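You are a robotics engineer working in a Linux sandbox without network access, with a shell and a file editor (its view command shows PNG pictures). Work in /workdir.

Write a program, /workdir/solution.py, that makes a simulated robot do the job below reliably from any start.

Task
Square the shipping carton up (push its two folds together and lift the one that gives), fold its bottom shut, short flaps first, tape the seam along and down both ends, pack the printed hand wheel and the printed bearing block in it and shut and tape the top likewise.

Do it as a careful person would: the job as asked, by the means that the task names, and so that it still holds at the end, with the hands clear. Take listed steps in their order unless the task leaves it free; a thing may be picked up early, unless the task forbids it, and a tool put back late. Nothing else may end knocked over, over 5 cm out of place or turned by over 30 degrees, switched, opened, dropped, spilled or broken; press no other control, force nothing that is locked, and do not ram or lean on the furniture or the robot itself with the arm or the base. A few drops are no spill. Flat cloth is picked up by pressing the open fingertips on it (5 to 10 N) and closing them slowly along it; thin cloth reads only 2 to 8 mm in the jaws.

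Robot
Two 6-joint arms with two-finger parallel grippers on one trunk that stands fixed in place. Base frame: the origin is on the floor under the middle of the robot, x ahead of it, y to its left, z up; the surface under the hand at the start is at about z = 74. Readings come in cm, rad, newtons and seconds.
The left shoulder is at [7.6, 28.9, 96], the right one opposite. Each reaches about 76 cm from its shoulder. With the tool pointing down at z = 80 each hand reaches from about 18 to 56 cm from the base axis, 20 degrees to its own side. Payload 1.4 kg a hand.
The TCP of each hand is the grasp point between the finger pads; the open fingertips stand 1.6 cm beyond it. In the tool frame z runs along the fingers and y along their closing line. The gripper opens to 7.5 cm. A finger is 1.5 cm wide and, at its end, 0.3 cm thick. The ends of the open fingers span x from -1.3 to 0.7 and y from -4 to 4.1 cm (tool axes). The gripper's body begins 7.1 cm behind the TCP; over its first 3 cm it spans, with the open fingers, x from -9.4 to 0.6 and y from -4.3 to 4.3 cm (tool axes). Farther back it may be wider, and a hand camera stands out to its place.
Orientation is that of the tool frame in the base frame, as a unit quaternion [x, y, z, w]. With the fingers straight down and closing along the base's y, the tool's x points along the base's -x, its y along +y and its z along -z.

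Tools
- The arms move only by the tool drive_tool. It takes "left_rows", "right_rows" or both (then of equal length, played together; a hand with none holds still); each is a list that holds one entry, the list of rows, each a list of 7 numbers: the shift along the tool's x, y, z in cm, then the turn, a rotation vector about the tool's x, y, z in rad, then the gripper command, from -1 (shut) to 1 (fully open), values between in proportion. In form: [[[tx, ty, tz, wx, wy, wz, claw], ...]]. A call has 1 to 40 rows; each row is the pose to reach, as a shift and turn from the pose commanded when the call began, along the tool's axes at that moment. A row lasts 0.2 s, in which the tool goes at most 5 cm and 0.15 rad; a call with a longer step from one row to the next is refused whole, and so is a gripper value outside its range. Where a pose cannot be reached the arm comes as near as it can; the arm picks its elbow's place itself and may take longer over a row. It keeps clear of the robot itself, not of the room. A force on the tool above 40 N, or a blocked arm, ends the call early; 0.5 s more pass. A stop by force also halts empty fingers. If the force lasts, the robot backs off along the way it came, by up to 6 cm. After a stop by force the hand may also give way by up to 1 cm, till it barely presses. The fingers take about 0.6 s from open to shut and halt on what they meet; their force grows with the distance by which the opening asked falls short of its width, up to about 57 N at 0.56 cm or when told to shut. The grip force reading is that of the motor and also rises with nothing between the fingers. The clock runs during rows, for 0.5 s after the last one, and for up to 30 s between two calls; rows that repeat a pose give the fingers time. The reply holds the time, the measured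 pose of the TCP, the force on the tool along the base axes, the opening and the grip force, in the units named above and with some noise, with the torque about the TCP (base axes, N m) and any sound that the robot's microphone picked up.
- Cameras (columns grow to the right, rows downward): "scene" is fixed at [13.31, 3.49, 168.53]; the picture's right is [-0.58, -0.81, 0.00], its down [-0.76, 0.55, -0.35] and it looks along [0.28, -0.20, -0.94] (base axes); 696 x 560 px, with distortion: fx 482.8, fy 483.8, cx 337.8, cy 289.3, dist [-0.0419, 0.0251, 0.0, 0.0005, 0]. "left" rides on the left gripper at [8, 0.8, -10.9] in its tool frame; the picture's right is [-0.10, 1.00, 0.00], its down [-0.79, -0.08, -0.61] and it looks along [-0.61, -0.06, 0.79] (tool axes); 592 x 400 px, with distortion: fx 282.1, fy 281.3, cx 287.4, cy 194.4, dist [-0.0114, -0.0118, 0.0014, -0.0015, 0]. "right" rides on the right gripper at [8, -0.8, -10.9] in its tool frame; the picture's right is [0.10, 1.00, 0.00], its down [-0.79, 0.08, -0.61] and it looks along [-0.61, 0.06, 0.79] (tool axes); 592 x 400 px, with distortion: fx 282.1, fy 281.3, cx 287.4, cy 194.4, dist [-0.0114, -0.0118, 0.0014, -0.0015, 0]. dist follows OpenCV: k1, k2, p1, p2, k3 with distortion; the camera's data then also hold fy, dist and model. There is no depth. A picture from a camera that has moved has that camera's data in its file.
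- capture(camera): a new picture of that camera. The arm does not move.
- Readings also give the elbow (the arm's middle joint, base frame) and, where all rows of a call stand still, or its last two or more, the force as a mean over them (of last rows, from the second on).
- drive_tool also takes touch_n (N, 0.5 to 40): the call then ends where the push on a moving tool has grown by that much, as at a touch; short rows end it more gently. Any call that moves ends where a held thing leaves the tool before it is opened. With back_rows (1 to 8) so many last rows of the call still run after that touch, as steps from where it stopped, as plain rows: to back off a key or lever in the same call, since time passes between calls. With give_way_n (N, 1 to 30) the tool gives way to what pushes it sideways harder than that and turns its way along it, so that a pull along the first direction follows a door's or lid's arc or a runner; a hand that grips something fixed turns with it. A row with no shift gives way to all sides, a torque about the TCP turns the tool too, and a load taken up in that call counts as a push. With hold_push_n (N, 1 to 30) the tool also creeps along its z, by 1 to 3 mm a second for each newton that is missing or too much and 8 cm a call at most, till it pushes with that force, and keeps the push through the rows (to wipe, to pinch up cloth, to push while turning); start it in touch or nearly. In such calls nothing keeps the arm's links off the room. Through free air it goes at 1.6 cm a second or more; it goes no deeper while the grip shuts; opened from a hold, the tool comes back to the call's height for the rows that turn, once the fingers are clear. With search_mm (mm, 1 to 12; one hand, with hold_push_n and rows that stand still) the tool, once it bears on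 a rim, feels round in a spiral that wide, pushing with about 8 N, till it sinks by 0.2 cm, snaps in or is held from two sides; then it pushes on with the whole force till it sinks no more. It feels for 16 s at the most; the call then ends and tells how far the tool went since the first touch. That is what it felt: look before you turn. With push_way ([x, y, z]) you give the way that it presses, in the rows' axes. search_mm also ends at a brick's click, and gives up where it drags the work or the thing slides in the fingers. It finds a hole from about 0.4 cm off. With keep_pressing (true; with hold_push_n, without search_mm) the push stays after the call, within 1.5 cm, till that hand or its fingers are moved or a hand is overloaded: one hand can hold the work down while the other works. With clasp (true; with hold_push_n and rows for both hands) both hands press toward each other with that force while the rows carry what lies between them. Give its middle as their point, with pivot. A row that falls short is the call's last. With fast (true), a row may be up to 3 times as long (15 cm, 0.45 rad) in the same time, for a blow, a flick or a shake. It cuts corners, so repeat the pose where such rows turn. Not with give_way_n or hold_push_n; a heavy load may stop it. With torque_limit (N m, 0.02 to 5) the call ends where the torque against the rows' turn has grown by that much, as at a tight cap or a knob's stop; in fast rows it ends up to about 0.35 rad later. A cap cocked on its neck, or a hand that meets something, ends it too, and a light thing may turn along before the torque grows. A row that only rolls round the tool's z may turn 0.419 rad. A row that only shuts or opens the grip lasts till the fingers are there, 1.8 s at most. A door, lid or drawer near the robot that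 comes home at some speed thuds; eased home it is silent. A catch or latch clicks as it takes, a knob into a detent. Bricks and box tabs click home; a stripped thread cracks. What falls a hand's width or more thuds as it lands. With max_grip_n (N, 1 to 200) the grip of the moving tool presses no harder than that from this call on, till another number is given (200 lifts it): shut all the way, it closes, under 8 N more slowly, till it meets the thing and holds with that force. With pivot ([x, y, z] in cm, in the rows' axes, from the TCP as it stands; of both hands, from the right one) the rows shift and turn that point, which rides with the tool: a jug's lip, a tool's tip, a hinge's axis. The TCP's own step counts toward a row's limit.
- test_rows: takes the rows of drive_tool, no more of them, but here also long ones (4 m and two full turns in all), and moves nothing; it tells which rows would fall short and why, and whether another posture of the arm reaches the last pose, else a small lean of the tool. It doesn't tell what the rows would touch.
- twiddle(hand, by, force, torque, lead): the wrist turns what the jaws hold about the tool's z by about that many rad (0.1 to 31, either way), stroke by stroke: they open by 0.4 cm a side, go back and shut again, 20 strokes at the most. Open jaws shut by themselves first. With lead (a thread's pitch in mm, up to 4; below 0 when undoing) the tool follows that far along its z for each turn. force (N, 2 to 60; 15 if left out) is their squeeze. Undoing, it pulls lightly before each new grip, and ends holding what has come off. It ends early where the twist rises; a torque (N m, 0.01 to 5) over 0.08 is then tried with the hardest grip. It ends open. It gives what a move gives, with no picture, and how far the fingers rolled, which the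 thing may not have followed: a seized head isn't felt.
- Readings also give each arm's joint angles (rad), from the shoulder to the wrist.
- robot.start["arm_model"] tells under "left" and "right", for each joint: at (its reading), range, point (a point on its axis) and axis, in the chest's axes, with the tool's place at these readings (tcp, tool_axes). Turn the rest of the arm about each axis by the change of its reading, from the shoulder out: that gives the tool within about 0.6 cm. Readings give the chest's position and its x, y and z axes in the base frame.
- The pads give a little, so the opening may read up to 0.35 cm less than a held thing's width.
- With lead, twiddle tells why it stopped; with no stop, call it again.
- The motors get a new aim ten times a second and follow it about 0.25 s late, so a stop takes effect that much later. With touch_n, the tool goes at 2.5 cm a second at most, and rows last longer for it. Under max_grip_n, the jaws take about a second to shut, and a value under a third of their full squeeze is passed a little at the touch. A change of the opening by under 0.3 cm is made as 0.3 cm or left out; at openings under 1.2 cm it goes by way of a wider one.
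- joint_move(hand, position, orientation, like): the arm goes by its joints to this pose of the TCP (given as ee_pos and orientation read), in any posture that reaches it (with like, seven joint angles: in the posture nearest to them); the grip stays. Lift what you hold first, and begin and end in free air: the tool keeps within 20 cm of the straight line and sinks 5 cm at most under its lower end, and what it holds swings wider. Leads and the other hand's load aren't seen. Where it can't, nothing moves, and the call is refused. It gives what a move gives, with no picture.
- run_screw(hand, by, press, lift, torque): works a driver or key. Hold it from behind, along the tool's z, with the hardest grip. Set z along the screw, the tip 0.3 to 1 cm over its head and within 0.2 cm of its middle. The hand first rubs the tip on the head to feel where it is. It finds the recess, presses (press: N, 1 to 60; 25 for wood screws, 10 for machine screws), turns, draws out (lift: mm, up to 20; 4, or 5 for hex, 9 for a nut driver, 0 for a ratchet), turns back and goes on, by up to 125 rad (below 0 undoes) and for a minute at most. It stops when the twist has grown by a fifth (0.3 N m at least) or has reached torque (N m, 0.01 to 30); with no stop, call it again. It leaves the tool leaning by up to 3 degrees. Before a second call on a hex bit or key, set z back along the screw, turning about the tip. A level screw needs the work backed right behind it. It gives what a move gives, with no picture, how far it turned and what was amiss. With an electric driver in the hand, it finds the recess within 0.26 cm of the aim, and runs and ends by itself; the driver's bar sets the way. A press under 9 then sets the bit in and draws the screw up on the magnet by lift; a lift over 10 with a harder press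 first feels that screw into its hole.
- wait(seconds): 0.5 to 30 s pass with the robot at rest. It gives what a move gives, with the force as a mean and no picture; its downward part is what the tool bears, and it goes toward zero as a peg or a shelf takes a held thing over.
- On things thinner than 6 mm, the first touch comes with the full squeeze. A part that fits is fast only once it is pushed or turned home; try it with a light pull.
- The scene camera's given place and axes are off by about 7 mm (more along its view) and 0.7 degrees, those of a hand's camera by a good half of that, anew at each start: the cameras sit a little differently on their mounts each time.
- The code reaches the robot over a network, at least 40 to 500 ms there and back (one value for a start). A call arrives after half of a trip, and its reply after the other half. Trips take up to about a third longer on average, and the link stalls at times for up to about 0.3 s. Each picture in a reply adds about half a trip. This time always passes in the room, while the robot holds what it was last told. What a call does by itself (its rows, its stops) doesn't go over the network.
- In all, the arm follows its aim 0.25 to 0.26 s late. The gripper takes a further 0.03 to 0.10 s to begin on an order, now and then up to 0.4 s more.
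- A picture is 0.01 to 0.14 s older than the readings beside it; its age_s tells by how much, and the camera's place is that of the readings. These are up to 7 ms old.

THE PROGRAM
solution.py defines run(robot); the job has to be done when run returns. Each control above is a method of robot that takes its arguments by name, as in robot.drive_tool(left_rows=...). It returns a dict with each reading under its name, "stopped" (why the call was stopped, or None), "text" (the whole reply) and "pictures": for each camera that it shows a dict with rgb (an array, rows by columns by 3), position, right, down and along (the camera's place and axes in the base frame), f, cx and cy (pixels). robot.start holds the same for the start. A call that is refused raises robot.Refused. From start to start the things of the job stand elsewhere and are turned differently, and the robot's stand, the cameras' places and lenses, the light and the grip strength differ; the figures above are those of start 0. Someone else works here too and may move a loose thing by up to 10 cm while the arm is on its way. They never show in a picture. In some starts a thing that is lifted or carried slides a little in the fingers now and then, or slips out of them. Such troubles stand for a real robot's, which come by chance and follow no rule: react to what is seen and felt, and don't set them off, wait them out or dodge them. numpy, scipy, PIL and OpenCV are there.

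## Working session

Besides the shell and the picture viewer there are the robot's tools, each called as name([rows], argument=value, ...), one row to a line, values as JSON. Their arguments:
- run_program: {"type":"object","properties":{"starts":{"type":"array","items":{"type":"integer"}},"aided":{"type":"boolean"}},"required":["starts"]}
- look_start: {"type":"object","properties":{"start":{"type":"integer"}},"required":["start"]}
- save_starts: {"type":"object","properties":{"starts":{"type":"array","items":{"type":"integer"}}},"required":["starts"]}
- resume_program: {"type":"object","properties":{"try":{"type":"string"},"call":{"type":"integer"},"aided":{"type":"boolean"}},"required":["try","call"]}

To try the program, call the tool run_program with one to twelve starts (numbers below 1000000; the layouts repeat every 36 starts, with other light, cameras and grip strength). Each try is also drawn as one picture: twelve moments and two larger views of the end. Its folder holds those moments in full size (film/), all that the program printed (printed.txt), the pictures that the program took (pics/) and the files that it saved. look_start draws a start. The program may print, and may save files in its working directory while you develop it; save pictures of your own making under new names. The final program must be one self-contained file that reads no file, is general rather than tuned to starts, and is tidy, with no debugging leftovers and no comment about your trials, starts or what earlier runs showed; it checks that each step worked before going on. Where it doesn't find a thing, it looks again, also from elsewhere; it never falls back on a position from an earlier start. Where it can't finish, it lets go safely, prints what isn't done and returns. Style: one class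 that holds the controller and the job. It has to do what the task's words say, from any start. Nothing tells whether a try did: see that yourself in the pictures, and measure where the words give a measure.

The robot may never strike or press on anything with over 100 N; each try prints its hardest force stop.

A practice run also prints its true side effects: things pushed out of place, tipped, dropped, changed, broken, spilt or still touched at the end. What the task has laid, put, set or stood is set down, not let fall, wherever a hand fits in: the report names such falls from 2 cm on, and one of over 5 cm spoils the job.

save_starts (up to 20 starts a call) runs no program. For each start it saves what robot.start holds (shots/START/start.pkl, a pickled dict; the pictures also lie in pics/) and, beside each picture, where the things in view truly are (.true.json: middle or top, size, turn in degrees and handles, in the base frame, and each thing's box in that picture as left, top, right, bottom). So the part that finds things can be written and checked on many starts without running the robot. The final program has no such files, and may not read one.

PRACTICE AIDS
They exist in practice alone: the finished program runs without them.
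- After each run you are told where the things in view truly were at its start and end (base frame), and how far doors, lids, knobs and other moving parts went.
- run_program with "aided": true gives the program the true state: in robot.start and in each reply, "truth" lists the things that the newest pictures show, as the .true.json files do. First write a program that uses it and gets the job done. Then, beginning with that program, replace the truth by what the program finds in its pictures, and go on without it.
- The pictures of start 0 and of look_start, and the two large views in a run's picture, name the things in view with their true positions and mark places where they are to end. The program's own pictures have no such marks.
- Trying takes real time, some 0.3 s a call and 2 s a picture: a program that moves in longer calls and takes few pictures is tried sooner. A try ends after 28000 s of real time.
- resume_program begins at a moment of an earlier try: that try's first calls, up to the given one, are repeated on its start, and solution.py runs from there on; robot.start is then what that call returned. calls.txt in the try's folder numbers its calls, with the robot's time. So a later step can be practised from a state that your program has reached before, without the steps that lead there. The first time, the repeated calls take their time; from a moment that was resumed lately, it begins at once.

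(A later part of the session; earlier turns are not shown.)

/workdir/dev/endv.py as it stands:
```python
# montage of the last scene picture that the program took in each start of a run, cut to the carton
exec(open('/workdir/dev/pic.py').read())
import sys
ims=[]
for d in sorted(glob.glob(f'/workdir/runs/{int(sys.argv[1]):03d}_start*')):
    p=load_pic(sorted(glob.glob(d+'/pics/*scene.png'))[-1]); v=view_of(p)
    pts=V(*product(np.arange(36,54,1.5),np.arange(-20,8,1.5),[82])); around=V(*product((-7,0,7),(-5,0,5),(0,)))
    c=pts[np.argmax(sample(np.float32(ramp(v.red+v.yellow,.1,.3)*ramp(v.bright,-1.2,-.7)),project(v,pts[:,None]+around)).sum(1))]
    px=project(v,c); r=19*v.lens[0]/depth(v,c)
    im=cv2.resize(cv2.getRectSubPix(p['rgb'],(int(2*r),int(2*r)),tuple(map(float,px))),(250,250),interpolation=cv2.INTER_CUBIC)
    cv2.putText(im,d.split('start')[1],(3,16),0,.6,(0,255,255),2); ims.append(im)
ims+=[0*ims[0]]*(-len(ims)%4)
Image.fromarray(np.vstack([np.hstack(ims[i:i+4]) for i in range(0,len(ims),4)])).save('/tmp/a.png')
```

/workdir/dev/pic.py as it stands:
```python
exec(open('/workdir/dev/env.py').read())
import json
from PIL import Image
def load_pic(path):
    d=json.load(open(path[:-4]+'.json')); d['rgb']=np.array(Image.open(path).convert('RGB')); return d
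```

View /tmp/a.png

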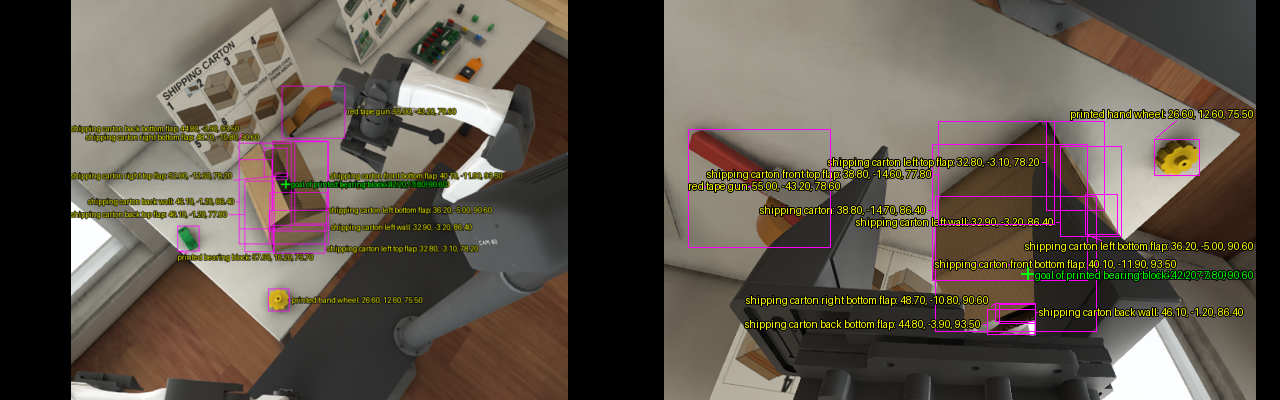

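run_program(starts=[350,351,352,353,354,355,356,357,358,359,360,361], aided=false)

```text
start 350: the program ran to its end; ended at 1143 s after 432 calls; force stops 0; side effects: none; picture: runs/129_start350/film.png
truly, at the start (base frame, cm): printed hand wheel middle [34.0, -5.9, 75.5], turned 69.0 degrees; shipping carton inside top [32.1, -24.6, 81.8], turned -71.0 degrees; printed bearing block middle [47.0, -1.5, 75.7], turned -5.0 degrees; shipping carton left bottom flap middle [27.3, -23.0, 74.8], turned to 0.0 degrees (shut 90.0, open 0.0); shipping carton front bottom flap middle [27.9, -26.0, 74.2], turned to 0.0 degrees (shut 90.0, open 0.0); shipping carton left wall middle [35.1, -20.4, 74.8], turned to 2.0 degrees (shut 90.0, open 0.0); shipping carton back bottom flap middle [32.7, -40.2, 75.1], turned to 0.0 degrees (shut 90.0, open 0.0); shipping carton back wall middle [40.9, -37.4, 75.1], turned to 178.0 degrees (shut 90.0, open 0.0); shipping carton left top flap middle [42.9, -17.7, 74.8], turned to 0.0 degrees (shut 90.0, open 0.0); shipping carton front top flap middle [44.2, -20.4, 74.2], turned to 0.0 degrees (shut 90.0, open 0.0); shipping carton back top flap middle [49.1, -34.6, 75.1], turned to 0.0 degrees (shut 90.0, open 0.0); red tape gun middle [46.1, -60.2, 76.9], turned 16.0 degrees
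truly, at the end (base frame, cm): shipping carton middle [46.5, 4.2, 79.0], turned -16.0 degrees; printed hand wheel middle [39.9, -4.2, 76.2], turned -125.0 degrees; shipping carton inside top [44.4, -3.2, 74.8], turned -16.0 degrees; printed bearing block middle [45.6, 0.3, 76.4], turned -17.0 degrees; red tape gun middle [46.5, -60.0, 76.9], turned 16.0 degrees; stepper driver middle [41.5, -74.0, 75.1], turned 82.0 degrees; stepper driver middle [48.9, -74.0, 75.1], turned -5.0 degrees; stepper driver middle [45.2, -79.5, 75.1], turned -98.0 degrees; stepper driver middle [52.7, -79.5, 75.1], turned 100.0 degrees; control unit middle [48.2, -96.0, 78.6], turned -90.0 degrees; fan mount middle [34.2, -96.0, 74.7], turned -90.0 degrees
truly, parts that move: shipping carton left bottom flap turns from 90 (shut) to 0 (open) degrees: 0 at the start, -0.4 to 158.4 on the way, 89.7 at the end; shipping carton front bottom flap turns from 90 (shut) to 0 (open) degrees: 0 at the start, -0.4 to 90.6 on the way, 90 at the end; shipping carton left wall turns from 90 (shut) to 0 (open) degrees: 2 at the start, 2 to 135 on the way, 88.7 at the end; shipping carton back bottom flap turns from 90 (shut) to 0 (open) degrees: 0 at the start, -6.2 to 90.5 on the way, 90 at the end; shipping carton back wall turns from 90 (shut) to 0 (open) degrees: 178 at the start, 45 to 178 on the way, 91.3 at the end; shipping carton left top flap turns from 90 (shut) to 0 (open) degrees: 0 at the start, -7.6 to 155.8 on the way, 94.6 at the end; shipping carton front top flap turns from 90 (shut) to 0 (open) degrees: 0 at the start, -4.1 to 90.5 on the way, 90.5 at the end; shipping carton back top flap turns from 90 (shut) to 0 (open) degrees: 0 at the start, -0.8 to 90.5 on the way, 90.4 at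 the end
Done: the carton is packed and taped.

start 351: the program ran to its end; ended at 1184 s after 462 calls; force stops 1, the hardest at 40 N; side effects: none; picture: runs/129_start351/film.png
truly, at the start (base frame, cm): shipping carton middle [43.2, -5.5, 74.2], turned -90.0 degrees; printed hand wheel middle [33.0, 9.2, 75.5], turned 38.0 degrees; shipping carton inside top [39.0, -5.5, 81.8], turned -90.0 degrees; printed bearing block middle [57.3, 16.7, 75.7], turned 49.0 degrees; shipping carton front bottom flap middle [34.6, -5.5, 74.2], turned to 0.0 degrees (shut 90.0, open 0.0); shipping carton left bottom flap middle [35.0, -2.5, 74.8], turned to 0.0 degrees (shut 90.0, open 0.0); shipping carton back bottom flap middle [34.6, -20.5, 75.1], turned to 0.0 degrees (shut 90.0, open 0.0); shipping carton left wall middle [43.2, -2.5, 74.8], turned to 2.0 degrees (shut 90.0, open 0.0); shipping carton back wall middle [43.2, -20.5, 75.1], turned to 178.0 degrees (shut 90.0, open 0.0); shipping carton left top flap middle [51.4, -2.5, 74.8], turned to 0.0 degrees (shut 90.0, open 0.0); shipping carton front top flap middle [51.8, -5.5, 74.2], turned to 0.0 degrees (shut 90.0, open 0.0); shipping carton back top flap middle [51.8, -20.5, 75.1], turned to 0.0 degrees (shut 90.0, open 0.0); red tape gun middle [46.6, -44.1, 76.9], turned 10.0 degrees
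truly, at the end (base frame, cm): shipping carton middle [46.1, 6.2, 79.0], turned -14.0 degrees; printed hand wheel middle [39.5, -3.2, 76.2], turned 176.0 degrees; shipping carton inside top [44.3, -1.2, 74.8], turned -14.0 degrees; red tape gun middle [46.4, -44.1, 76.9], turned 9.0 degrees; stepper driver middle [41.5, -59.0, 75.1], turned 82.0 degrees; stepper driver middle [48.9, -59.0, 75.1], turned -5.0 degrees; stepper driver middle [37.7, -64.5, 75.1], turned -90.0 degrees; stepper driver middle [45.2, -64.5, 75.1], turned -98.0 degrees; stepper driver middle [52.7, -64.5, 75.1], turned 100.0 degrees; control unit middle [48.2, -81.0, 78.6], turned -90.0 degrees; shipping carton back wall middle [42.6, -8.7, 79.0], turned to 90.7 degrees (shut 90.0, open 0.0); shipping carton back top flap middle [43.5, -5.0, 83.8], turned to 90.5 degrees (shut 90.0, open 0.0); shipping carton back bottom flap middle [43.5, -5.0, 74.2], turned to 90.0 degrees (shut 90.0, open 0.0)
truly, parts that move: shipping carton front bottom flap turns from 90 (shut) to 0 (open) degrees: 0 at the start, -0.3 to 90.6 on the way, 90.1 at the end; shipping carton left bottom flap turns from 90 (shut) to 0 (open) degrees: 0 at the start, -0.2 to 158.9 on the way, 89.9 at the end; shipping carton back bottom flap turns from 90 (shut) to 0 (open) degrees: 0 at the start, -6.8 to 90.7 on the way, 90 at the end; shipping carton left wall turns from 90 (shut) to 0 (open) degrees: 2 at the start, 2 to 135 on the way, 89.3 at the end; shipping carton back wall turns from 90 (shut) to 0 (open) degrees: 178 at the start, 45 to 178 on the way, 90.7 at the end; shipping carton left top flap turns from 90 (shut) to 0 (open) degrees: 0 at the start, -6.8 to 156 on the way, 94.7 at the end; shipping carton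 front top flap turns from 90 (shut) to 0 (open) degrees: 0 at the start, -0.1 to 90.6 on the way, 90.6 at the end; shipping carton back top flap turns from 90 (shut) to 0 (open) degrees: 0 at the start, -0.6 to 90.6 on the way, 90.5 at the end
Done: the carton is packed and taped.

start 352: the program ran to its end; ended at 1217 s after 447 calls; force stops 0; side effects: none; picture: runs/129_start352/film.png
truly, at the start (base frame, cm): shipping carton middle [43.6, -7.3, 74.2], turned -70.0 degrees; printed hand wheel middle [64.6, 7.9, 75.5], turned 178.0 degrees; shipping carton inside top [39.7, -8.8, 81.8], turned -70.0 degrees; printed bearing block middle [41.4, 10.1, 75.7], turned 141.0 degrees; shipping carton left bottom flap middle [34.9, -7.3, 74.8], turned to 0.0 degrees (shut 90.0, open 0.0); shipping carton front bottom flap middle [35.5, -10.2, 74.2], turned to 0.0 degrees (shut 90.0, open 0.0); shipping carton left wall middle [42.6, -4.5, 74.8], turned to 2.0 degrees (shut 90.0, open 0.0); shipping carton back bottom flap middle [40.5, -24.4, 75.1], turned to 0.0 degrees (shut 90.0, open 0.0); shipping carton left top flap middle [50.4, -1.7, 74.8], turned to 0.0 degrees (shut 90.0, open 0.0); shipping carton back wall middle [48.7, -21.5, 75.1], turned to 178.0 degrees (shut 90.0, open 0.0); shipping carton front top flap middle [51.8, -4.4, 74.2], turned to 0.0 degrees (shut 90.0, open 0.0); shipping carton back top flap middle [56.8, -18.6, 75.1], turned to 0.0 degrees (shut 90.0, open 0.0); red tape gun middle [47.0, -44.8, 76.9], turned -3.0 degrees
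truly, at the end (base frame, cm): shipping carton middle [46.1, 6.1, 79.0], turned -13.0 degrees; printed hand wheel middle [41.4, -3.1, 76.2], turned -34.0 degrees; red tape gun middle [47.1, -44.6, 76.9], turned -2.0 degrees; stepper driver middle [41.5, -59.0, 75.1], turned 82.0 degrees; stepper driver middle [48.9, -59.0, 75.1], turned -5.0 degrees; stepper driver middle [37.7, -64.5, 75.1], turned -90.0 degrees; stepper driver middle [45.2, -64.5, 75.1], turned -98.0 degrees; stepper driver middle [52.7, -64.5, 75.1], turned 100.0 degrees; control unit middle [48.2, -81.0, 78.6], turned -90.0 degrees; shipping carton back wall middle [42.9, -8.9, 79.0], turned to 91.1 degrees (shut 90.0, open 0.0); shipping carton back top flap middle [43.7, -5.2, 83.8], turned to 90.7 degrees (shut 90.0, open 0.0); shipping carton right top flap middle [51.2, -3.0, 82.9], turned to 97.9 degrees (shut 90.0, open 0.0); shipping carton right wall middle [54.9, -3.8, 79.0], turned to 88.9 degrees (shut 90.0, open 0.0)
truly, parts that move: shipping carton left bottom flap turns from 90 (shut) to 0 (open) degrees: 0 at the start, 0 to 158.6 on the way, 89.8 at the end; shipping carton front bottom flap turns from 90 (shut) to 0 (open) degrees: 0 at the start, -0.4 to 90.6 on the way, 90 at the end; shipping carton left wall turns from 90 (shut) to 0 (open) degrees: 2 at the start, 2 to 135 on the way, 88.9 at the end; shipping carton back bottom flap turns from 90 (shut) to 0 (open) degrees: 0 at the start, -6.7 to 90.5 on the way, 90 at the end; shipping carton left top flap turns from 90 (shut) to 0 (open) degrees: 0 at the start, -7.4 to 158.7 on the way, 99.9 at the end; shipping carton back wall turns from 90 (shut) to 0 (open) degrees: 178 at the start, 45 to 178 on the way, 91.1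 at the end; shipping carton front top flap turns from 90 (shut) to 0 (open) degrees: 0 at the start, -0.4 to 90.8 on the way, 90.8 at the end; shipping carton back top flap turns from 90 (shut) to 0 (open) degrees: 0 at the start, -1 to 90.8 on the way, 90.7 at the end
Done: the carton is packed and taped.

start 353: the program ran to its end; ended at 1174 s after 454 calls; force stops 0; side effects: none; picture: runs/129_start353/film.png
truly, at the start (base frame, cm): shipping carton middle [50.9, -6.0, 74.2], turned -104.0 degrees; printed hand wheel middle [31.8, 18.2, 75.5], turned -120.0 degrees; shipping carton inside top [46.8, -5.0, 81.8], turned -104.0 degrees; printed bearing block middle [42.9, 17.0, 75.7], turned 25.0 degrees; stepper driver middle [41.5, -59.0, 75.1], turned 82.0 degrees; shipping carton left bottom flap middle [43.7, -1.1, 74.8], turned to 0.0 degrees (shut 90.0, open 0.0); stepper driver middle [37.7, -64.5, 75.1], turned -90.0 degrees; red tape gun middle [49.1, -43.0, 76.9], turned -1.0 degrees; shipping carton front bottom flap middle [42.6, -3.9, 74.2], turned to 0.0 degrees (shut 90.0, open 0.0); stepper driver middle [48.9, -59.0, 75.1], turned -5.0 degrees; stepper driver middle [45.2, -64.5, 75.1], turned -98.0 degrees; shipping carton right bottom flap middle [38.5, -21.4, 74.4], turned to -0.0 degrees (shut 90.0, open 0.0); shipping carton left wall middle [51.7, -3.1, 74.8], turned to 2.0 degrees (shut 90.0, open 0.0); shipping carton back bottom flap middle [38.9, -18.4, 75.1], turned to 0.0 degrees (shut 90.0, open 0.0); shipping carton right wall middle [46.5, -23.5, 74.4], turned to 2.0 degrees (shut 90.0, open 0.0); shipping carton back wall middle [47.2, -20.5, 75.1], turned to 178.0 degrees (shut 90.0, open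 0.0)
truly, at the end (base frame, cm): shipping carton middle [46.3, 6.5, 79.0], turned -12.0 degrees; printed hand wheel middle [40.0, -2.8, 76.2], turned 43.0 degrees; shipping carton inside top [44.7, -1.0, 74.8], turned -12.0 degrees; red tape gun middle [49.1, -43.8, 76.9], turned -1.0 degrees; stepper driver middle [41.5, -59.0, 75.1], turned 82.0 degrees; stepper driver middle [48.9, -59.0, 75.1], turned -5.0 degrees; stepper driver middle [45.2, -64.5, 75.1], turned -98.0 degrees; stepper driver middle [37.7, -64.5, 75.1], turned -90.0 degrees; stepper driver middle [52.7, -64.5, 75.1], turned 100.0 degrees; control unit middle [48.2, -81.0, 78.6], turned -90.0 degrees; shipping carton back wall middle [43.1, -8.5, 79.0], turned to 90.4 degrees (shut 90.0, open 0.0); fan mount middle [34.2, -81.0, 74.7], turned -90.0 degrees; shipping carton back top flap middle [43.9, -4.8, 83.8], turned to 90.7 degrees (shut 90.0, open 0.0); shipping carton back bottom flap middle [43.9, -4.8, 74.2], turned to 90.0 degrees (shut 90.0, open 0.0); shipping carton right top flap middle [51.4, -2.5, 82.9], turned to 97.7 degrees (shut 90.0, open 0.0); shipping carton right wall middle [55.1, -3.3, 79.0], turned to 89.6 degrees (shut 90.0, open 0.0)
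truly, parts that move: shipping carton left bottom flap turns from 90 (shut) to 0 (open) degrees: 0 at the start, -0.2 to 158.9 on the way, 89.9 at the end; shipping carton front bottom flap turns from 90 (shut) to 0 (open) degrees: 0 at the start, -0.5 to 90.6 on the way, 90.1 at the end; shipping carton right bottom flap turns from 90 (shut) to 0 (open) degrees: -0 at the start, -0 to 158.9 on the way, 90.7 at the end; shipping carton left wall turns from 90 (shut) to 0 (open) degrees: 2 at the start, 2 to 135 on the way, 89.6 at the end; shipping carton back bottom flap turns from 90 (shut) to 0 (open) degrees: 0 at the start, -5.9 to 90.7 on the way, 90 at the end; shipping carton right wall turns from 90 (shut) to 0 (open) degrees: 2 at the start, 2 to 135 on the way, 89.6 at the end; shipping carton back wall turns from 90 (shut) to 0 (open) degrees: 178 at the start, 45 to 178 on the way, 90.4 at the end; shipping carton left top flap turns from 90 (shut) to 0 (open) degrees: 0 at the start, -6.4 to 158 on the way, 98.8 at the end
Done: the carton is packed and taped.

start 354: the program ran to its end; ended at 1167 s after 437 calls; force stops 0; side effects: none; picture: runs/129_start354/film.png
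truly, at the start (base frame, cm): shipping carton middle [51.6, -14.7, 74.2], turned -103.0 degrees; printed hand wheel middle [47.4, 14.2, 75.5], turned 123.0 degrees; shipping carton inside top [47.5, -13.8, 81.8], turned -103.0 degrees; printed bearing block middle [41.1, 2.9, 75.7], turned 163.0 degrees; shipping carton front bottom flap middle [43.2, -12.8, 74.2], turned to 0.0 degrees (shut 90.0, open 0.0); shipping carton back bottom flap middle [39.8, -27.4, 75.1], turned to 0.0 degrees (shut 90.0, open 0.0); shipping carton left bottom flap middle [44.2, -9.9, 74.8], turned to 0.0 degrees (shut 90.0, open 0.0); shipping carton back wall middle [48.2, -29.3, 75.1], turned to 178.0 degrees (shut 90.0, open 0.0); shipping carton left wall middle [52.2, -11.8, 74.8], turned to 2.0 degrees (shut 90.0, open 0.0); shipping carton left top flap middle [60.3, -13.6, 74.8], turned to 0.0 degrees (shut 90.0, open 0.0); shipping carton front top flap middle [60.0, -16.6, 74.2], turned to 0.0 degrees (shut 90.0, open 0.0); shipping carton back top flap middle [56.6, -31.3, 75.1], turned to 0.0 degrees (shut 90.0, open 0.0)
truly, at the end (base frame, cm): shipping carton middle [50.0, 6.1, 79.0], turned -18.0 degrees; printed hand wheel middle [43.0, -3.1, 76.2], turned -76.0 degrees; shipping carton inside top [47.6, -1.2, 74.8], turned -18.0 degrees; red tape gun middle [59.8, -50.3, 76.9], turned 0.0 degrees; stepper driver middle [53.9, -64.0, 75.1], turned -5.0 degrees; stepper driver middle [46.5, -64.0, 75.1], turned 82.0 degrees; stepper driver middle [50.2, -69.5, 75.1], turned -98.0 degrees; stepper driver middle [57.7, -69.5, 75.1], turned 100.0 degrees; stepper driver middle [42.7, -69.5, 75.1], turned -90.0 degrees; control unit middle [53.2, -86.0, 78.6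], turned -90.0 degrees; fan mount middle [39.2, -86.0, 74.7], turned -90.0 degrees; control board leaflet middle [78.6, -86.0, 87.3], turned -90.0 degrees; shipping carton back wall middle [45.7, -8.7, 79.0], turned to 91.8 degrees (shut 90.0, open 0.0)
truly, parts that move: shipping carton front bottom flap turns from 90 (shut) to 0 (open) degrees: 0 at the start, -0.8 to 90.5 on the way, 90 at the end; shipping carton back bottom flap turns from 90 (shut) to 0 (open) degrees: 0 at the start, -5.2 to 90.5 on the way, 90 at the end; shipping carton left bottom flap turns from 90 (shut) to 0 (open) degrees: 0 at the start, 0 to 157.5 on the way, 89.8 at the end; shipping carton back wall turns from 90 (shut) to 0 (open) degrees: 178 at the start, 45 to 178 on the way, 91.8 at the end; shipping carton left wall turns from 90 (shut) to 0 (open) degrees: 2 at the start, 2 to 135 on the way, 88.2 at the end; shipping carton left top flap turns from 90 (shut) to 0 (open) degrees: 0 at the start, -6.1 to 156 on the way, 95.2 at the end; shipping carton front top flap turns from 90 (shut) to 0 (open) degrees: 0 at the start, -0.5 to 90.5 on the way, 90.5 at the end; shipping carton back top flap turns from 90 (shut) to 0 (open) degrees: 0 at the start, -1.2 to 90.4 on the way, 90.3 at the end
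Done: the carton is packed and taped.

start 355: the program ran to its end; ended at 1261 s after 448 calls; force stops 0; side effects: none; picture: runs/129_start355/film.png
truly, at the start (base frame, cm): shipping carton middle [40.9, -7.0, 74.2], turned -98.0 degrees; printed hand wheel middle [30.1, 15.7, 75.5], turned 6.0 degrees; shipping carton inside top [36.7, -6.4, 81.8], turned -98.0 degrees; printed bearing block middle [48.1, 8.0, 75.7], turned 161.0 degrees; shipping carton back bottom flap middle [30.3, -20.7, 75.1], turned to 0.0 degrees (shut 90.0, open 0.0); shipping carton front bottom flap middle [32.3, -5.8, 74.2], turned to 0.0 degrees (shut 90.0, open 0.0); shipping carton left bottom flap middle [33.1, -2.9, 74.8], turned to 0.0 degrees (shut 90.0, open 0.0); shipping carton back wall middle [38.9, -21.8, 75.1], turned to 178.0 degrees (shut 90.0, open 0.0); shipping carton left wall middle [41.3, -4.0, 74.8], turned to 2.0 degrees (shut 90.0, open 0.0); shipping carton back top flap middle [47.5, -23.0, 75.1], turned to 0.0 degrees (shut 90.0, open 0.0); shipping carton front top flap middle [49.5, -8.1, 74.2], turned to 0.0 degrees (shut 90.0, open 0.0); shipping carton left top flap middle [49.5, -5.1, 74.8], turned to 0.0 degrees (shut 90.0, open 0.0); red tape gun middle [41.6, -44.1, 76.9], turned 10.0 degrees; carton leaflet middle [71.6, -15.0, 87.3], turned -90.0 degrees
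truly, at the end (base frame, cm): shipping carton middle [41.8, 2.3, 79.0], turned -17.0 degrees; printed hand wheel middle [36.5, -6.8, 76.2], turned 166.0 degrees; red tape gun middle [41.0, -44.4, 76.9], turned 11.0 degrees; stepper driver middle [36.5, -59.0, 75.1], turned 82.0 degrees; stepper driver middle [43.9, -59.0, 75.1], turned -5.0 degrees; stepper driver middle [32.7, -64.5, 75.1], turned -90.0 degrees; stepper driver middle [40.2, -64.5, 75.1], turned -98.0 degrees; stepper driver middle [47.7, -64.5, 75.1], turned 100.0 degrees; control unit middle [43.2, -81.0, 78.6], turned -90.0 degrees; shipping carton back wall middle [37.5, -12.5, 79.0], turned to 90.9 degrees (shut 90.0, open 0.0); shipping carton back top flap middle [38.6, -8.8, 83.8], turned to 90.8 degrees (shut 90.0, open 0.0); shipping carton back bottom flap middle [38.6, -8.8, 74.2], turned to 90.0 degrees (shut 90.0, open 0.0); shipping carton right top flap middle [46.3, -7.2, 82.8], turned to 98.6 degrees (shut 90.0, open 0.0); shipping carton right wall middle [49.9, -8.3, 79.0], turned to 89.1 degrees (shut 90.0, open 0.0); shipping carton left top flap middle [33.1, -3.0, 83.0], turned to 95.7 degrees (shut 90.0, open 0.0)
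truly, parts that move: shipping carton back bottom flap turns from 90 (shut) to 0 (open) degrees: 0 at the start, -6.4 to 90.5 on the way, 90 at the end; shipping carton front bottom flap turns from 90 (shut) to 0 (open) degrees: 0 at the start, -0.7 to 90.7 on the way, 90 at the end; shipping carton left bottom flap turns from 90 (shut) to 0 (open) degrees: 0 at the start, -0.2 to 159.2 on the way, 89.9 at the end; shipping carton back wall turns from 90 (shut) to 0 (open) degrees: 178 at the start, 45 to 178 on the way, 90.9 at the end; shipping carton left wall turns from 90 (shut) to 0 (open) degrees: 2 at the start, 2 to 135 on the way, 89.1 at the end; shipping carton back top flap turns from 90 (shut) to 0 (open) degrees: 0 at the start, -0.9 to 90.8 on the way, 90.8 at the end; shipping carton front top flap turns from 90 (shut) to 0 (open) degrees: 0 at the start, -0.4 to 90.6 on the way, 90.6 at the end; shipping carton left top flap turns from 90 (shut) to 0 (open) degrees: 0 at the start, -5.1 to 157 on the way, 95.7 at the end
Done: the carton is packed and taped.

start 356: the program ran to its end; ended at 1267 s after 452 calls; force stops 0; side effects: none; picture: runs/129_start356/film.png
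truly, at the start (base frame, cm): shipping carton middle [50.5, -11.6, 74.2], turned -97.0 degrees; printed hand wheel middle [37.0, 5.3, 75.5], turned -48.0 degrees; shipping carton inside top [46.3, -11.1, 81.8], turned -97.0 degrees; printed bearing block middle [57.7, 7.7, 75.7], turned -157.0 degrees; shipping carton back bottom flap middle [40.0, -25.4, 75.1], turned to 0.0 degrees (shut 90.0, open 0.0); shipping carton front bottom flap middle [41.9, -10.5, 74.2], turned to 0.0 degrees (shut 90.0, open 0.0); shipping carton left bottom flap middle [42.7, -7.6, 74.8], turned to 0.0 degrees (shut 90.0, open 0.0); shipping carton back wall middle [48.6, -26.5, 75.1], turned to 178.0 degrees (shut 90.0, open 0.0); shipping carton left wall middle [50.9, -8.6, 74.8], turned to 2.0 degrees (shut 90.0, open 0.0); shipping carton back top flap middle [57.1, -27.6, 75.1], turned to 0.0 degrees (shut 90.0, open 0.0); shipping carton front top flap middle [59.0, -12.7, 74.2], turned to 0.0 degrees (shut 90.0, open 0.0); shipping carton left top flap middle [59.0, -9.7, 74.8], turned to 0.0 degrees (shut 90.0, open 0.0)
truly, at the end (base frame, cm): shipping carton middle [47.2, 6.3, 79.0], turned -15.0 degrees; printed hand wheel middle [40.6, -2.9, 76.2], turned 75.0 degrees; red tape gun middle [45.7, -51.5, 76.9], turned -13.0 degrees; stepper driver middle [41.5, -64.0, 75.1], turned 82.0 degrees; stepper driver middle [48.9, -64.0, 75.1], turned -5.0 degrees; stepper driver middle [37.7, -69.5, 75.1], turned -90.0 degrees; stepper driver middle [45.2, -69.5, 75.1], turned -98.0 degrees; stepper driver middle [52.7, -69.5, 75.1], turned 100.0 degrees; control unit middle [48.2, -86.0, 78.6], turned -90.0 degrees; shipping carton back wall middle [43.7, -8.6, 79.0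], turned to 91.7 degrees (shut 90.0, open 0.0)
truly, parts that move: shipping carton back bottom flap turns from 90 (shut) to 0 (open) degrees: 0 at the start, -7.4 to 90.6 on the way, 90 at the end; shipping carton front bottom flap turns from 90 (shut) to 0 (open) degrees: 0 at the start, -0.6 to 90.5 on the way, 90.1 at the end; shipping carton left bottom flap turns from 90 (shut) to 0 (open) degrees: 0 at the start, 0 to 158.4 on the way, 89.9 at the end; shipping carton back wall turns from 90 (shut) to 0 (open) degrees: 178 at the start, 45 to 178 on the way, 91.7 at the end; shipping carton left wall turns from 90 (shut) to 0 (open) degrees: 2 at the start, 2 to 135 on the way, 88.3 at the end; shipping carton back top flap turns from 90 (shut) to 0 (open) degrees: 0 at the start, -0.8 to 90.4 on the way, 90.3 at the end; shipping carton front top flap turns from 90 (shut) to 0 (open) degrees: 0 at the start, -0.9 to 90.5 on the way, 90.5 at the end; shipping carton left top flap turns from 90 (shut) to 0 (open) degrees: 0 at the start, -7.7 to 155.9 on the way, 95.2 at the end
Done: the carton is packed and taped.

start 357: the program ran to its end; ended at 1725 s after 766 calls; force stops 0; side effects: none; picture: runs/129_start357/film.png
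truly, at the start (base frame, cm): shipping carton middle [35.1, 2.4, 74.2], turned -77.0 degrees; printed hand wheel middle [36.1, 21.6, 75.5], turned 172.0 degrees; shipping carton inside top [31.0, 1.4, 81.8], turned -77.0 degrees; printed bearing block middle [46.0, 24.4, 75.7], turned 140.0 degrees; shipping carton front bottom flap middle [26.7, 0.4, 74.2], turned to 0.0 degrees (shut 90.0, open 0.0); shipping carton left bottom flap middle [26.4, 3.4, 74.8], turned to 0.0 degrees (shut 90.0, open 0.0); shipping carton back bottom flap middle [30.1, -14.2, 75.1], turned to 0.0 degrees (shut 90.0, open 0.0); shipping carton left wall middle [34.5, 5.3, 74.8], turned to 2.0 degrees (shut 90.0, open 0.0); shipping carton back wall middle [38.5, -12.2, 75.1], turned to 178.0 degrees (shut 90.0, open 0.0); shipping carton left top flap middle [42.5, 7.2, 74.8], turned to 0.0 degrees (shut 90.0, open 0.0); shipping carton front top flap middle [43.5, 4.3, 74.2], turned to 0.0 degrees (shut 90.0, open 0.0); shipping carton back top flap middle [46.9, -10.3, 75.1], turned to 0.0 degrees (shut 90.0, open 0.0); carton leaflet middle [65.8, 1.4, 87.3], turned -100.0 degrees; red tape gun middle [38.7, -41.5, 76.9], turned 9.0 degrees
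truly, at the end (base frame, cm): shipping carton middle [33.1, -16.0, 79.0], turned 141.0 degrees; printed hand wheel middle [33.6, -8.4, 76.2], turned -92.0 degrees; shipping carton inside top [37.9, -10.0, 74.8], turned 141.0 degrees; printed bearing block middle [40.3, -6.8, 76.4], turned -39.0 degrees; red tape gun middle [36.4, -39.7, 76.9], turned 28.0 degrees; stepper driver middle [36.5, -54.0, 75.1], turned 82.0 degrees; stepper driver middle [32.7, -59.5, 75.1], turned -90.0 degrees; stepper driver middle [43.9, -54.0, 75.1], turned -5.0 degrees; stepper driver middle [40.2, -59.5, 75.1], turned -98.0 degrees; stepper driver middle [47.7, -59.5, 75.1], turned 100.0 degrees; shipping carton front top flap middle [35.4, -13.0, 83.8], turned to 90.6 degrees (shut 90.0, open 0.0); shipping carton left top flap middle [43.1, -14.3, 83.1], turned to 94.1 degrees (shut 90.0, open 0.0); shipping carton left wall middle [46.1, -16.7, 79.0], turned to 89.2 degrees (shut 90.0, open 0.0); fan mount middle [29.2, -76.0, 74.7], turned -90.0 degrees; shipping carton front bottom flap middle [35.4, -13.0, 74.2], turned to 90.0 degrees (shut 90.0, open 0.0); control unit middle [43.2, -76.0, 78.6], turned -90.0 degrees
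truly, parts that move: shipping carton front bottom flap turns from 90 (shut) to 0 (open) degrees: 0 at the start, -0.4 to 90.5 on the way, 90 at the end; shipping carton left bottom flap turns from 90 (shut) to 0 (open) degrees: 0 at the start, 0 to 158.6 on the way, 89.7 at the end; shipping carton back bottom flap turns from 90 (shut) to 0 (open) degrees: 0 at the start, -4 to 90.6 on the way, 90.1 at the end; shipping carton left wall turns from 90 (shut) to 0 (open) degrees: 2 at the start, 2 to 135 on the way, 89.2 at the end; shipping carton back wall turns from 90 (shut) to 0 (open) degrees: 178 at the start, 45 to 178 on the way, 90.8 at the end; shipping carton left top flap turns from 90 (shut) to 0 (open) degrees: 0 at the start, -0.7 to 141.2 on the way, 94.1 at the end; shipping carton front top flap turns from 90 (shut) to 0 (open) degrees: 0 at the start, -0.8 to 90.6 on the way, 90.6 at the end; shipping carton back top flap turns from 90 (shut) to 0 (open) degrees: 0 at the start, 0 to 90.6 on the way, 90.6 at the end
Not done: could not tape the top nor do what comes after it. Last trouble: the right arm was held back

start 358: the program ran to its end; ended at 1205 s after 469 calls; force stops 0; side effects: none; picture: runs/129_start358/film.png
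truly, at the start (base frame, cm): shipping carton middle [48.2, -20.5, 74.2], turned -90.0 degrees; printed hand wheel middle [37.2, 2.3, 75.5], turned 176.0 degrees; shipping carton inside top [44.0, -20.5, 81.8], turned -90.0 degrees; printed bearing block middle [55.1, -5.3, 75.7], turned -33.0 degrees; shipping carton back bottom flap middle [39.6, -35.5, 75.1], turned to 0.0 degrees (shut 90.0, open 0.0); shipping carton front bottom flap middle [39.6, -20.5, 74.2], turned to 0.0 degrees (shut 90.0, open 0.0); shipping carton left bottom flap middle [40.0, -17.5, 74.8], turned to 0.0 degrees (shut 90.0, open 0.0); shipping carton back wall middle [48.2, -35.5, 75.1], turned to 178.0 degrees (shut 90.0, open 0.0); shipping carton left wall middle [48.2, -17.5, 74.8], turned to 2.0 degrees (shut 90.0, open 0.0); shipping carton back top flap middle [56.8, -35.5, 75.1], turned to 0.0 degrees (shut 90.0, open 0.0); shipping carton front top flap middle [56.8, -20.5, 74.2], turned to 0.0 degrees (shut 90.0, open 0.0); shipping carton left top flap middle [56.4, -17.5, 74.8], turned to 0.0 degrees (shut 90.0, open 0.0); red tape gun middle [51.6, -59.1, 76.9], turned 10.0 degrees
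truly, at the end (base frame, cm): shipping carton middle [49.1, 6.4, 79.0], turned -17.0 degrees; printed hand wheel middle [46.6, -3.5, 75.9], turned -61.0 degrees; shipping carton inside top [46.8, -0.9, 74.8], turned -17.0 degrees; printed bearing block middle [45.2, 3.2, 76.4], turned 162.0 degrees; red tape gun middle [51.7, -59.0, 76.9], turned 10.0 degrees; stepper driver middle [46.5, -74.0, 75.1], turned 82.0 degrees; stepper driver middle [53.9, -74.0, 75.1], turned -5.0 degrees; stepper driver middle [42.7, -79.5, 75.1], turned -90.0 degrees; stepper driver middle [50.2, -79.5, 75.1], turned -98.0 degrees; stepper driver middle [57.7, -79.5, 75.1], turned 100.0 degrees; control unit middle [53.2, -96.0, 78.6], turned -90.0 degrees; fan mount middle [39.2, -96.0, 74.7], turned -90.0 degrees
truly, parts that move: shipping carton back bottom flap turns from 90 (shut) to 0 (open) degrees: 0 at the start, -5.2 to 90.6 on the way, 90 at the end; shipping carton front bottom flap turns from 90 (shut) to 0 (open) degrees: 0 at the start, -0.4 to 90.5 on the way, 90 at the end; shipping carton left bottom flap turns from 90 (shut) to 0 (open) degrees: 0 at the start, -0.3 to 157.8 on the way, 89.7 at the end; shipping carton back wall turns from 90 (shut) to 0 (open) degrees: 178 at the start, 45 to 178 on the way, 91.4 at the end; shipping carton left wall turns from 90 (shut) to 0 (open) degrees: 2 at the start, 2 to 135 on the way, 88.6 at the end; shipping carton back top flap turns from 90 (shut) to 0 (open) degrees: 0 at the start, -0.7 to 90.7 on the way, 90.6 at the end; shipping carton front top flap turns from 90 (shut) to 0 (open) degrees: 0 at the start, -0.4 to 90.8 on the way, 90.8 at the end; shipping carton left top flap turns from 90 (shut) to 0 (open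) degrees: 0 at the start, -6.2 to 157.4 on the way, 99.8 at the end
Done: the carton is packed and taped.

start 359: the program ran to its end; ended at 1330 s after 447 calls; force stops 0; side effects: none; picture: runs/129_start359/film.png
truly, at the start (base frame, cm): shipping carton middle [43.7, -18.2, 74.2], turned -65.0 degrees; printed hand wheel middle [49.7, 3.3, 75.5], turned 33.0 degrees; shipping carton inside top [39.9, -20.0, 81.8], turned -65.0 degrees; printed bearing block middle [42.8, 2.0, 75.7], turned 86.0 degrees; shipping carton left bottom flap middle [34.9, -19.0, 74.8], turned to 0.0 degrees (shut 90.0, open 0.0); shipping carton front bottom flap middle [35.9, -21.9, 74.2], turned to 0.0 degrees (shut 90.0, open 0.0); shipping carton left wall middle [42.4, -15.5, 74.8], turned to 2.0 degrees (shut 90.0, open 0.0); shipping carton back bottom flap middle [42.2, -35.5, 75.1], turned to 0.0 degrees (shut 90.0, open 0.0); shipping carton right bottom flap middle [43.9, -38.0, 74.4], turned to -0.0 degrees (shut 90.0, open 0.0); shipping carton back wall middle [50.0, -31.8, 75.1], turned to 178.0 degrees (shut 90.0, open 0.0); shipping carton left top flap middle [49.9, -12.0, 74.8], turned to 0.0 degrees (shut 90.0, open 0.0); shipping carton front top flap middle [51.5, -14.6, 74.2], turned to 0.0 degrees (shut 90.0, open 0.0); shipping carton back top flap middle [57.9, -28.1, 75.1], turned to 0.0 degrees (shut 90.0, open 0.0)
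truly, at the end (base frame, cm): shipping carton middle [47.3, 5.8, 79.0], turned -12.0 degrees; printed hand wheel middle [41.5, -4.0, 76.2], turned 82.0 degrees; fan mount middle [39.2, -91.0, 74.7], turned -90.0 degrees
truly, parts that move: shipping carton left bottom flap turns from 90 (shut) to 0 (open) degrees: 0 at the start, 0 to 159.4 on the way, 89.8 at the end; shipping carton front bottom flap turns from 90 (shut) to 0 (open) degrees: 0 at the start, -0.4 to 90.7 on the way, 90.1 at the end; shipping carton left wall turns from 90 (shut) to 0 (open) degrees: 2 at the start, 2 to 135 on the way, 90 at the end; shipping carton back bottom flap turns from 90 (shut) to 0 (open) degrees: 0 at the start, -6.7 to 90.6 on the way, 90.1 at the end; shipping carton right bottom flap turns from 90 (shut) to 0 (open) degrees: -0 at the start, -1.3 to 156.4 on the way, 90 at the end; shipping carton back wall turns from 90 (shut) to 0 (open) degrees: 178 at the start, 45 to 178 on the way, 90 at the end; shipping carton left top flap turns from 90 (shut) to 0 (open) degrees: 0 at the start, -6.2 to 155.7 on the way, 94.7 at the end; shipping carton front top flap turns from 90 (shut) to 0 (open) degrees: 0 at the start, -0.4 to 90.6 on the way, 90.6 at the end
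Done: the carton is packed and taped.

start 360: the program ran to its end; ended at 1248 s after 450 calls; force stops 0; side effects: none; picture: runs/129_start360/film.png
truly, at the start (base frame, cm): shipping carton middle [37.8, -14.4, 74.2], turned -90.0 degrees; printed hand wheel middle [34.2, 3.4, 75.5], turned -122.0 degrees; shipping carton inside top [33.6, -14.3, 81.8], turned -90.0 degrees; printed bearing block middle [45.7, 2.8, 75.7], turned -108.0 degrees; shipping carton back wall middle [37.7, -29.3, 75.1], turned to 178.0 degrees (shut 90.0, open 0.0); shipping carton front bottom flap middle [29.2, -14.3, 74.2], turned to 0.0 degrees (shut 90.0, open 0.0); shipping carton back bottom flap middle [29.1, -29.3, 75.1], turned to 0.0 degrees (shut 90.0, open 0.0); shipping carton left wall middle [37.8, -11.3, 74.8], turned to 2.0 degrees (shut 90.0, open 0.0); shipping carton left bottom flap middle [29.6, -11.3, 74.8], turned to 0.0 degrees (shut 90.0, open 0.0); shipping carton front top flap middle [46.4, -14.4, 74.2], turned to 0.0 degrees (shut 90.0, open 0.0); shipping carton back top flap middle [46.4, -29.4, 75.1], turned to 0.0 degrees (shut 90.0, open 0.0); shipping carton left top flap middle [46.0, -11.4, 74.8], turned to 0.0 degrees (shut 90.0, open 0.0); red tape gun middle [46.5, -56.8, 76.9], turned 1.0 degrees
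truly, at the end (base frame, cm): shipping carton middle [46.2, 6.2, 79.0], turned -14.0 degrees; printed hand wheel middle [40.2, -3.9, 76.2], turned -33.0 degrees; printed bearing block middle [41.2, 2.6, 76.4], turned -13.0 degrees; red tape gun middle [46.5, -56.6, 76.9], turned 1.0 degrees; stepper driver middle [41.5, -69.0, 75.1], turned 82.0 degrees; stepper driver middle [48.9, -69.0, 75.1], turned -5.0 degrees; stepper driver middle [37.7, -74.5, 75.1], turned -90.0 degrees; stepper driver middle [45.2, -74.5, 75.1], turned -98.0 degrees; stepper driver middle [52.7, -74.5, 75.1], turned 100.0 degrees; control unit middle [48.2, -91.0, 78.6], turned -90.0 degrees
truly, parts that move: shipping carton back wall turns from 90 (shut) to 0 (open) degrees: 178 at the start, 45 to 178 on the way, 91.8 at the end; shipping carton front bottom flap turns from 90 (shut) to 0 (open) degrees: 0 at the start, -0.8 to 90.5 on the way, 90 at the end; shipping carton back bottom flap turns from 90 (shut) to 0 (open) degrees: 0 at the start, -5.2 to 90.6 on the way, 90 at the end; shipping carton left wall turns from 90 (shut) to 0 (open) degrees: 2 at the start, 2 to 135 on the way, 88.2 at the end; shipping carton left bottom flap turns from 90 (shut) to 0 (open) degrees: 0 at the start, -0.7 to 158.6 on the way, 89.7 at the end; shipping carton front top flap turns from 90 (shut) to 0 (open) degrees: 0 at the start, 0 to 90.5 on the way, 90.5 at the end; shipping carton back top flap turns from 90 (shut) to 0 (open) degrees: 0 at the start, -0.8 to 90.4 on the way, 90.3 at the end; shipping carton left top flap turns from 90 (shut) to 0 (open) degrees: 0 at the start, -6.7 to 155.4 on the way, 94.5 at the end
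Done: the carton is packed and taped.

start 361: the program ran to its end; ended at 1191 s after 447 calls; force stops 0; side effects: none; picture: runs/129_start361/film.png
truly, at the start (base frame, cm): shipping carton middle [44.7, -16.2, 74.2], turned -99.0 degrees; printed hand wheel middle [37.1, 8.5, 75.5], turned 1.0 degrees; shipping carton inside top [40.6, -15.6, 81.8], turned -99.0 degrees; printed bearing block middle [39.1, 0.3, 75.7], turned 19.0 degrees; shipping carton back bottom flap middle [33.8, -29.7, 75.1], turned to 0.0 degrees (shut 90.0, open 0.0); shipping carton front bottom flap middle [36.2, -14.9, 74.2], turned to 0.0 degrees (shut 90.0, open 0.0); shipping carton left bottom flap middle [37.1, -12.0, 74.8], turned to 0.0 degrees (shut 90.0, open 0.0); shipping carton back wall middle [42.4, -31.0, 75.1], turned to 178.0 degrees (shut 90.0, open 0.0); shipping carton left wall middle [45.2, -13.3, 74.8], turned to 2.0 degrees (shut 90.0, open 0.0); shipping carton back top flap middle [50.9, -32.4, 75.1], turned to 0.0 degrees (shut 90.0, open 0.0); shipping carton front top flap middle [53.2, -17.6, 74.2], turned to 0.0 degrees (shut 90.0, open 0.0); shipping carton left top flap middle [53.3, -14.6, 74.8], turned to 0.0 degrees (shut 90.0, open 0.0); carton leaflet middle [68.3, -14.8, 87.3], turned -91.0 degrees; red tape gun middle [46.8, -55.9, 76.9], turned 6.0 degrees
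truly, at the end (base frame, cm): shipping carton middle [42.8, 0.0, 79.0], turned -22.0 degrees; printed hand wheel middle [35.3, -8.2, 76.2], turned 118.0 degrees; red tape gun middle [46.6, -55.9, 76.9], turned 8.0 degrees; stepper driver middle [41.5, -69.0, 75.1], turned 82.0 degrees; stepper driver middle [48.9, -69.0, 75.1], turned -5.0 degrees; stepper driver middle [37.7, -74.5, 75.1], turned -90.0 degrees; stepper driver middle [45.2, -74.5, 75.1], turned -98.0 degrees; stepper driver middle [52.7, -74.5, 75.1], turned 100.0 degrees; control unit middle [48.2, -91.0, 78.6], turned -90.0 degrees; shipping carton back wall middle [37.6, -14.5, 79.0], turned to 92.0 degrees (shut 90.0, open 0.0)
truly, parts that move: shipping carton back bottom flap turns from 90 (shut) to 0 (open) degrees: 0 at the start, -4.6 to 90.4 on the way, 90 at the end; shipping carton front bottom flap turns from 90 (shut) to 0 (open) degrees: 0 at the start, -0.2 to 90.5 on the way, 90 at the end; shipping carton left bottom flap turns from 90 (shut) to 0 (open) degrees: 0 at the start, -0.2 to 159 on the way, 89.9 at the end; shipping carton back wall turns from 90 (shut) to 0 (open) degrees: 178 at the start, 45 to 178 on the way, 92 at the end; shipping carton left wall turns from 90 (shut) to 0 (open) degrees: 2 at the start, 2 to 135 on the way, 88 at the end; shipping carton back top flap turns from 90 (shut) to 0 (open) degrees: 0 at the start, -0.9 to 90.5 on the way, 90.5 at the end; shipping carton front top flap turns from 90 (shut) to 0 (open) degrees: 0 at the start, -0.5 to 90.6 on the way, 90.6 at the end; shipping carton left top flap turns from 90 (shut) to 0 (open) degrees: 0 at the start, -5.5 to 156.2 on the way, 96.8 at the end
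Done: the carton is packed and taped.
```

```bash
cd /workdir; python3 dev/endv.py 129; cp /tmp/a.png /tmp/ends129.png
```

```text
(no output)
```

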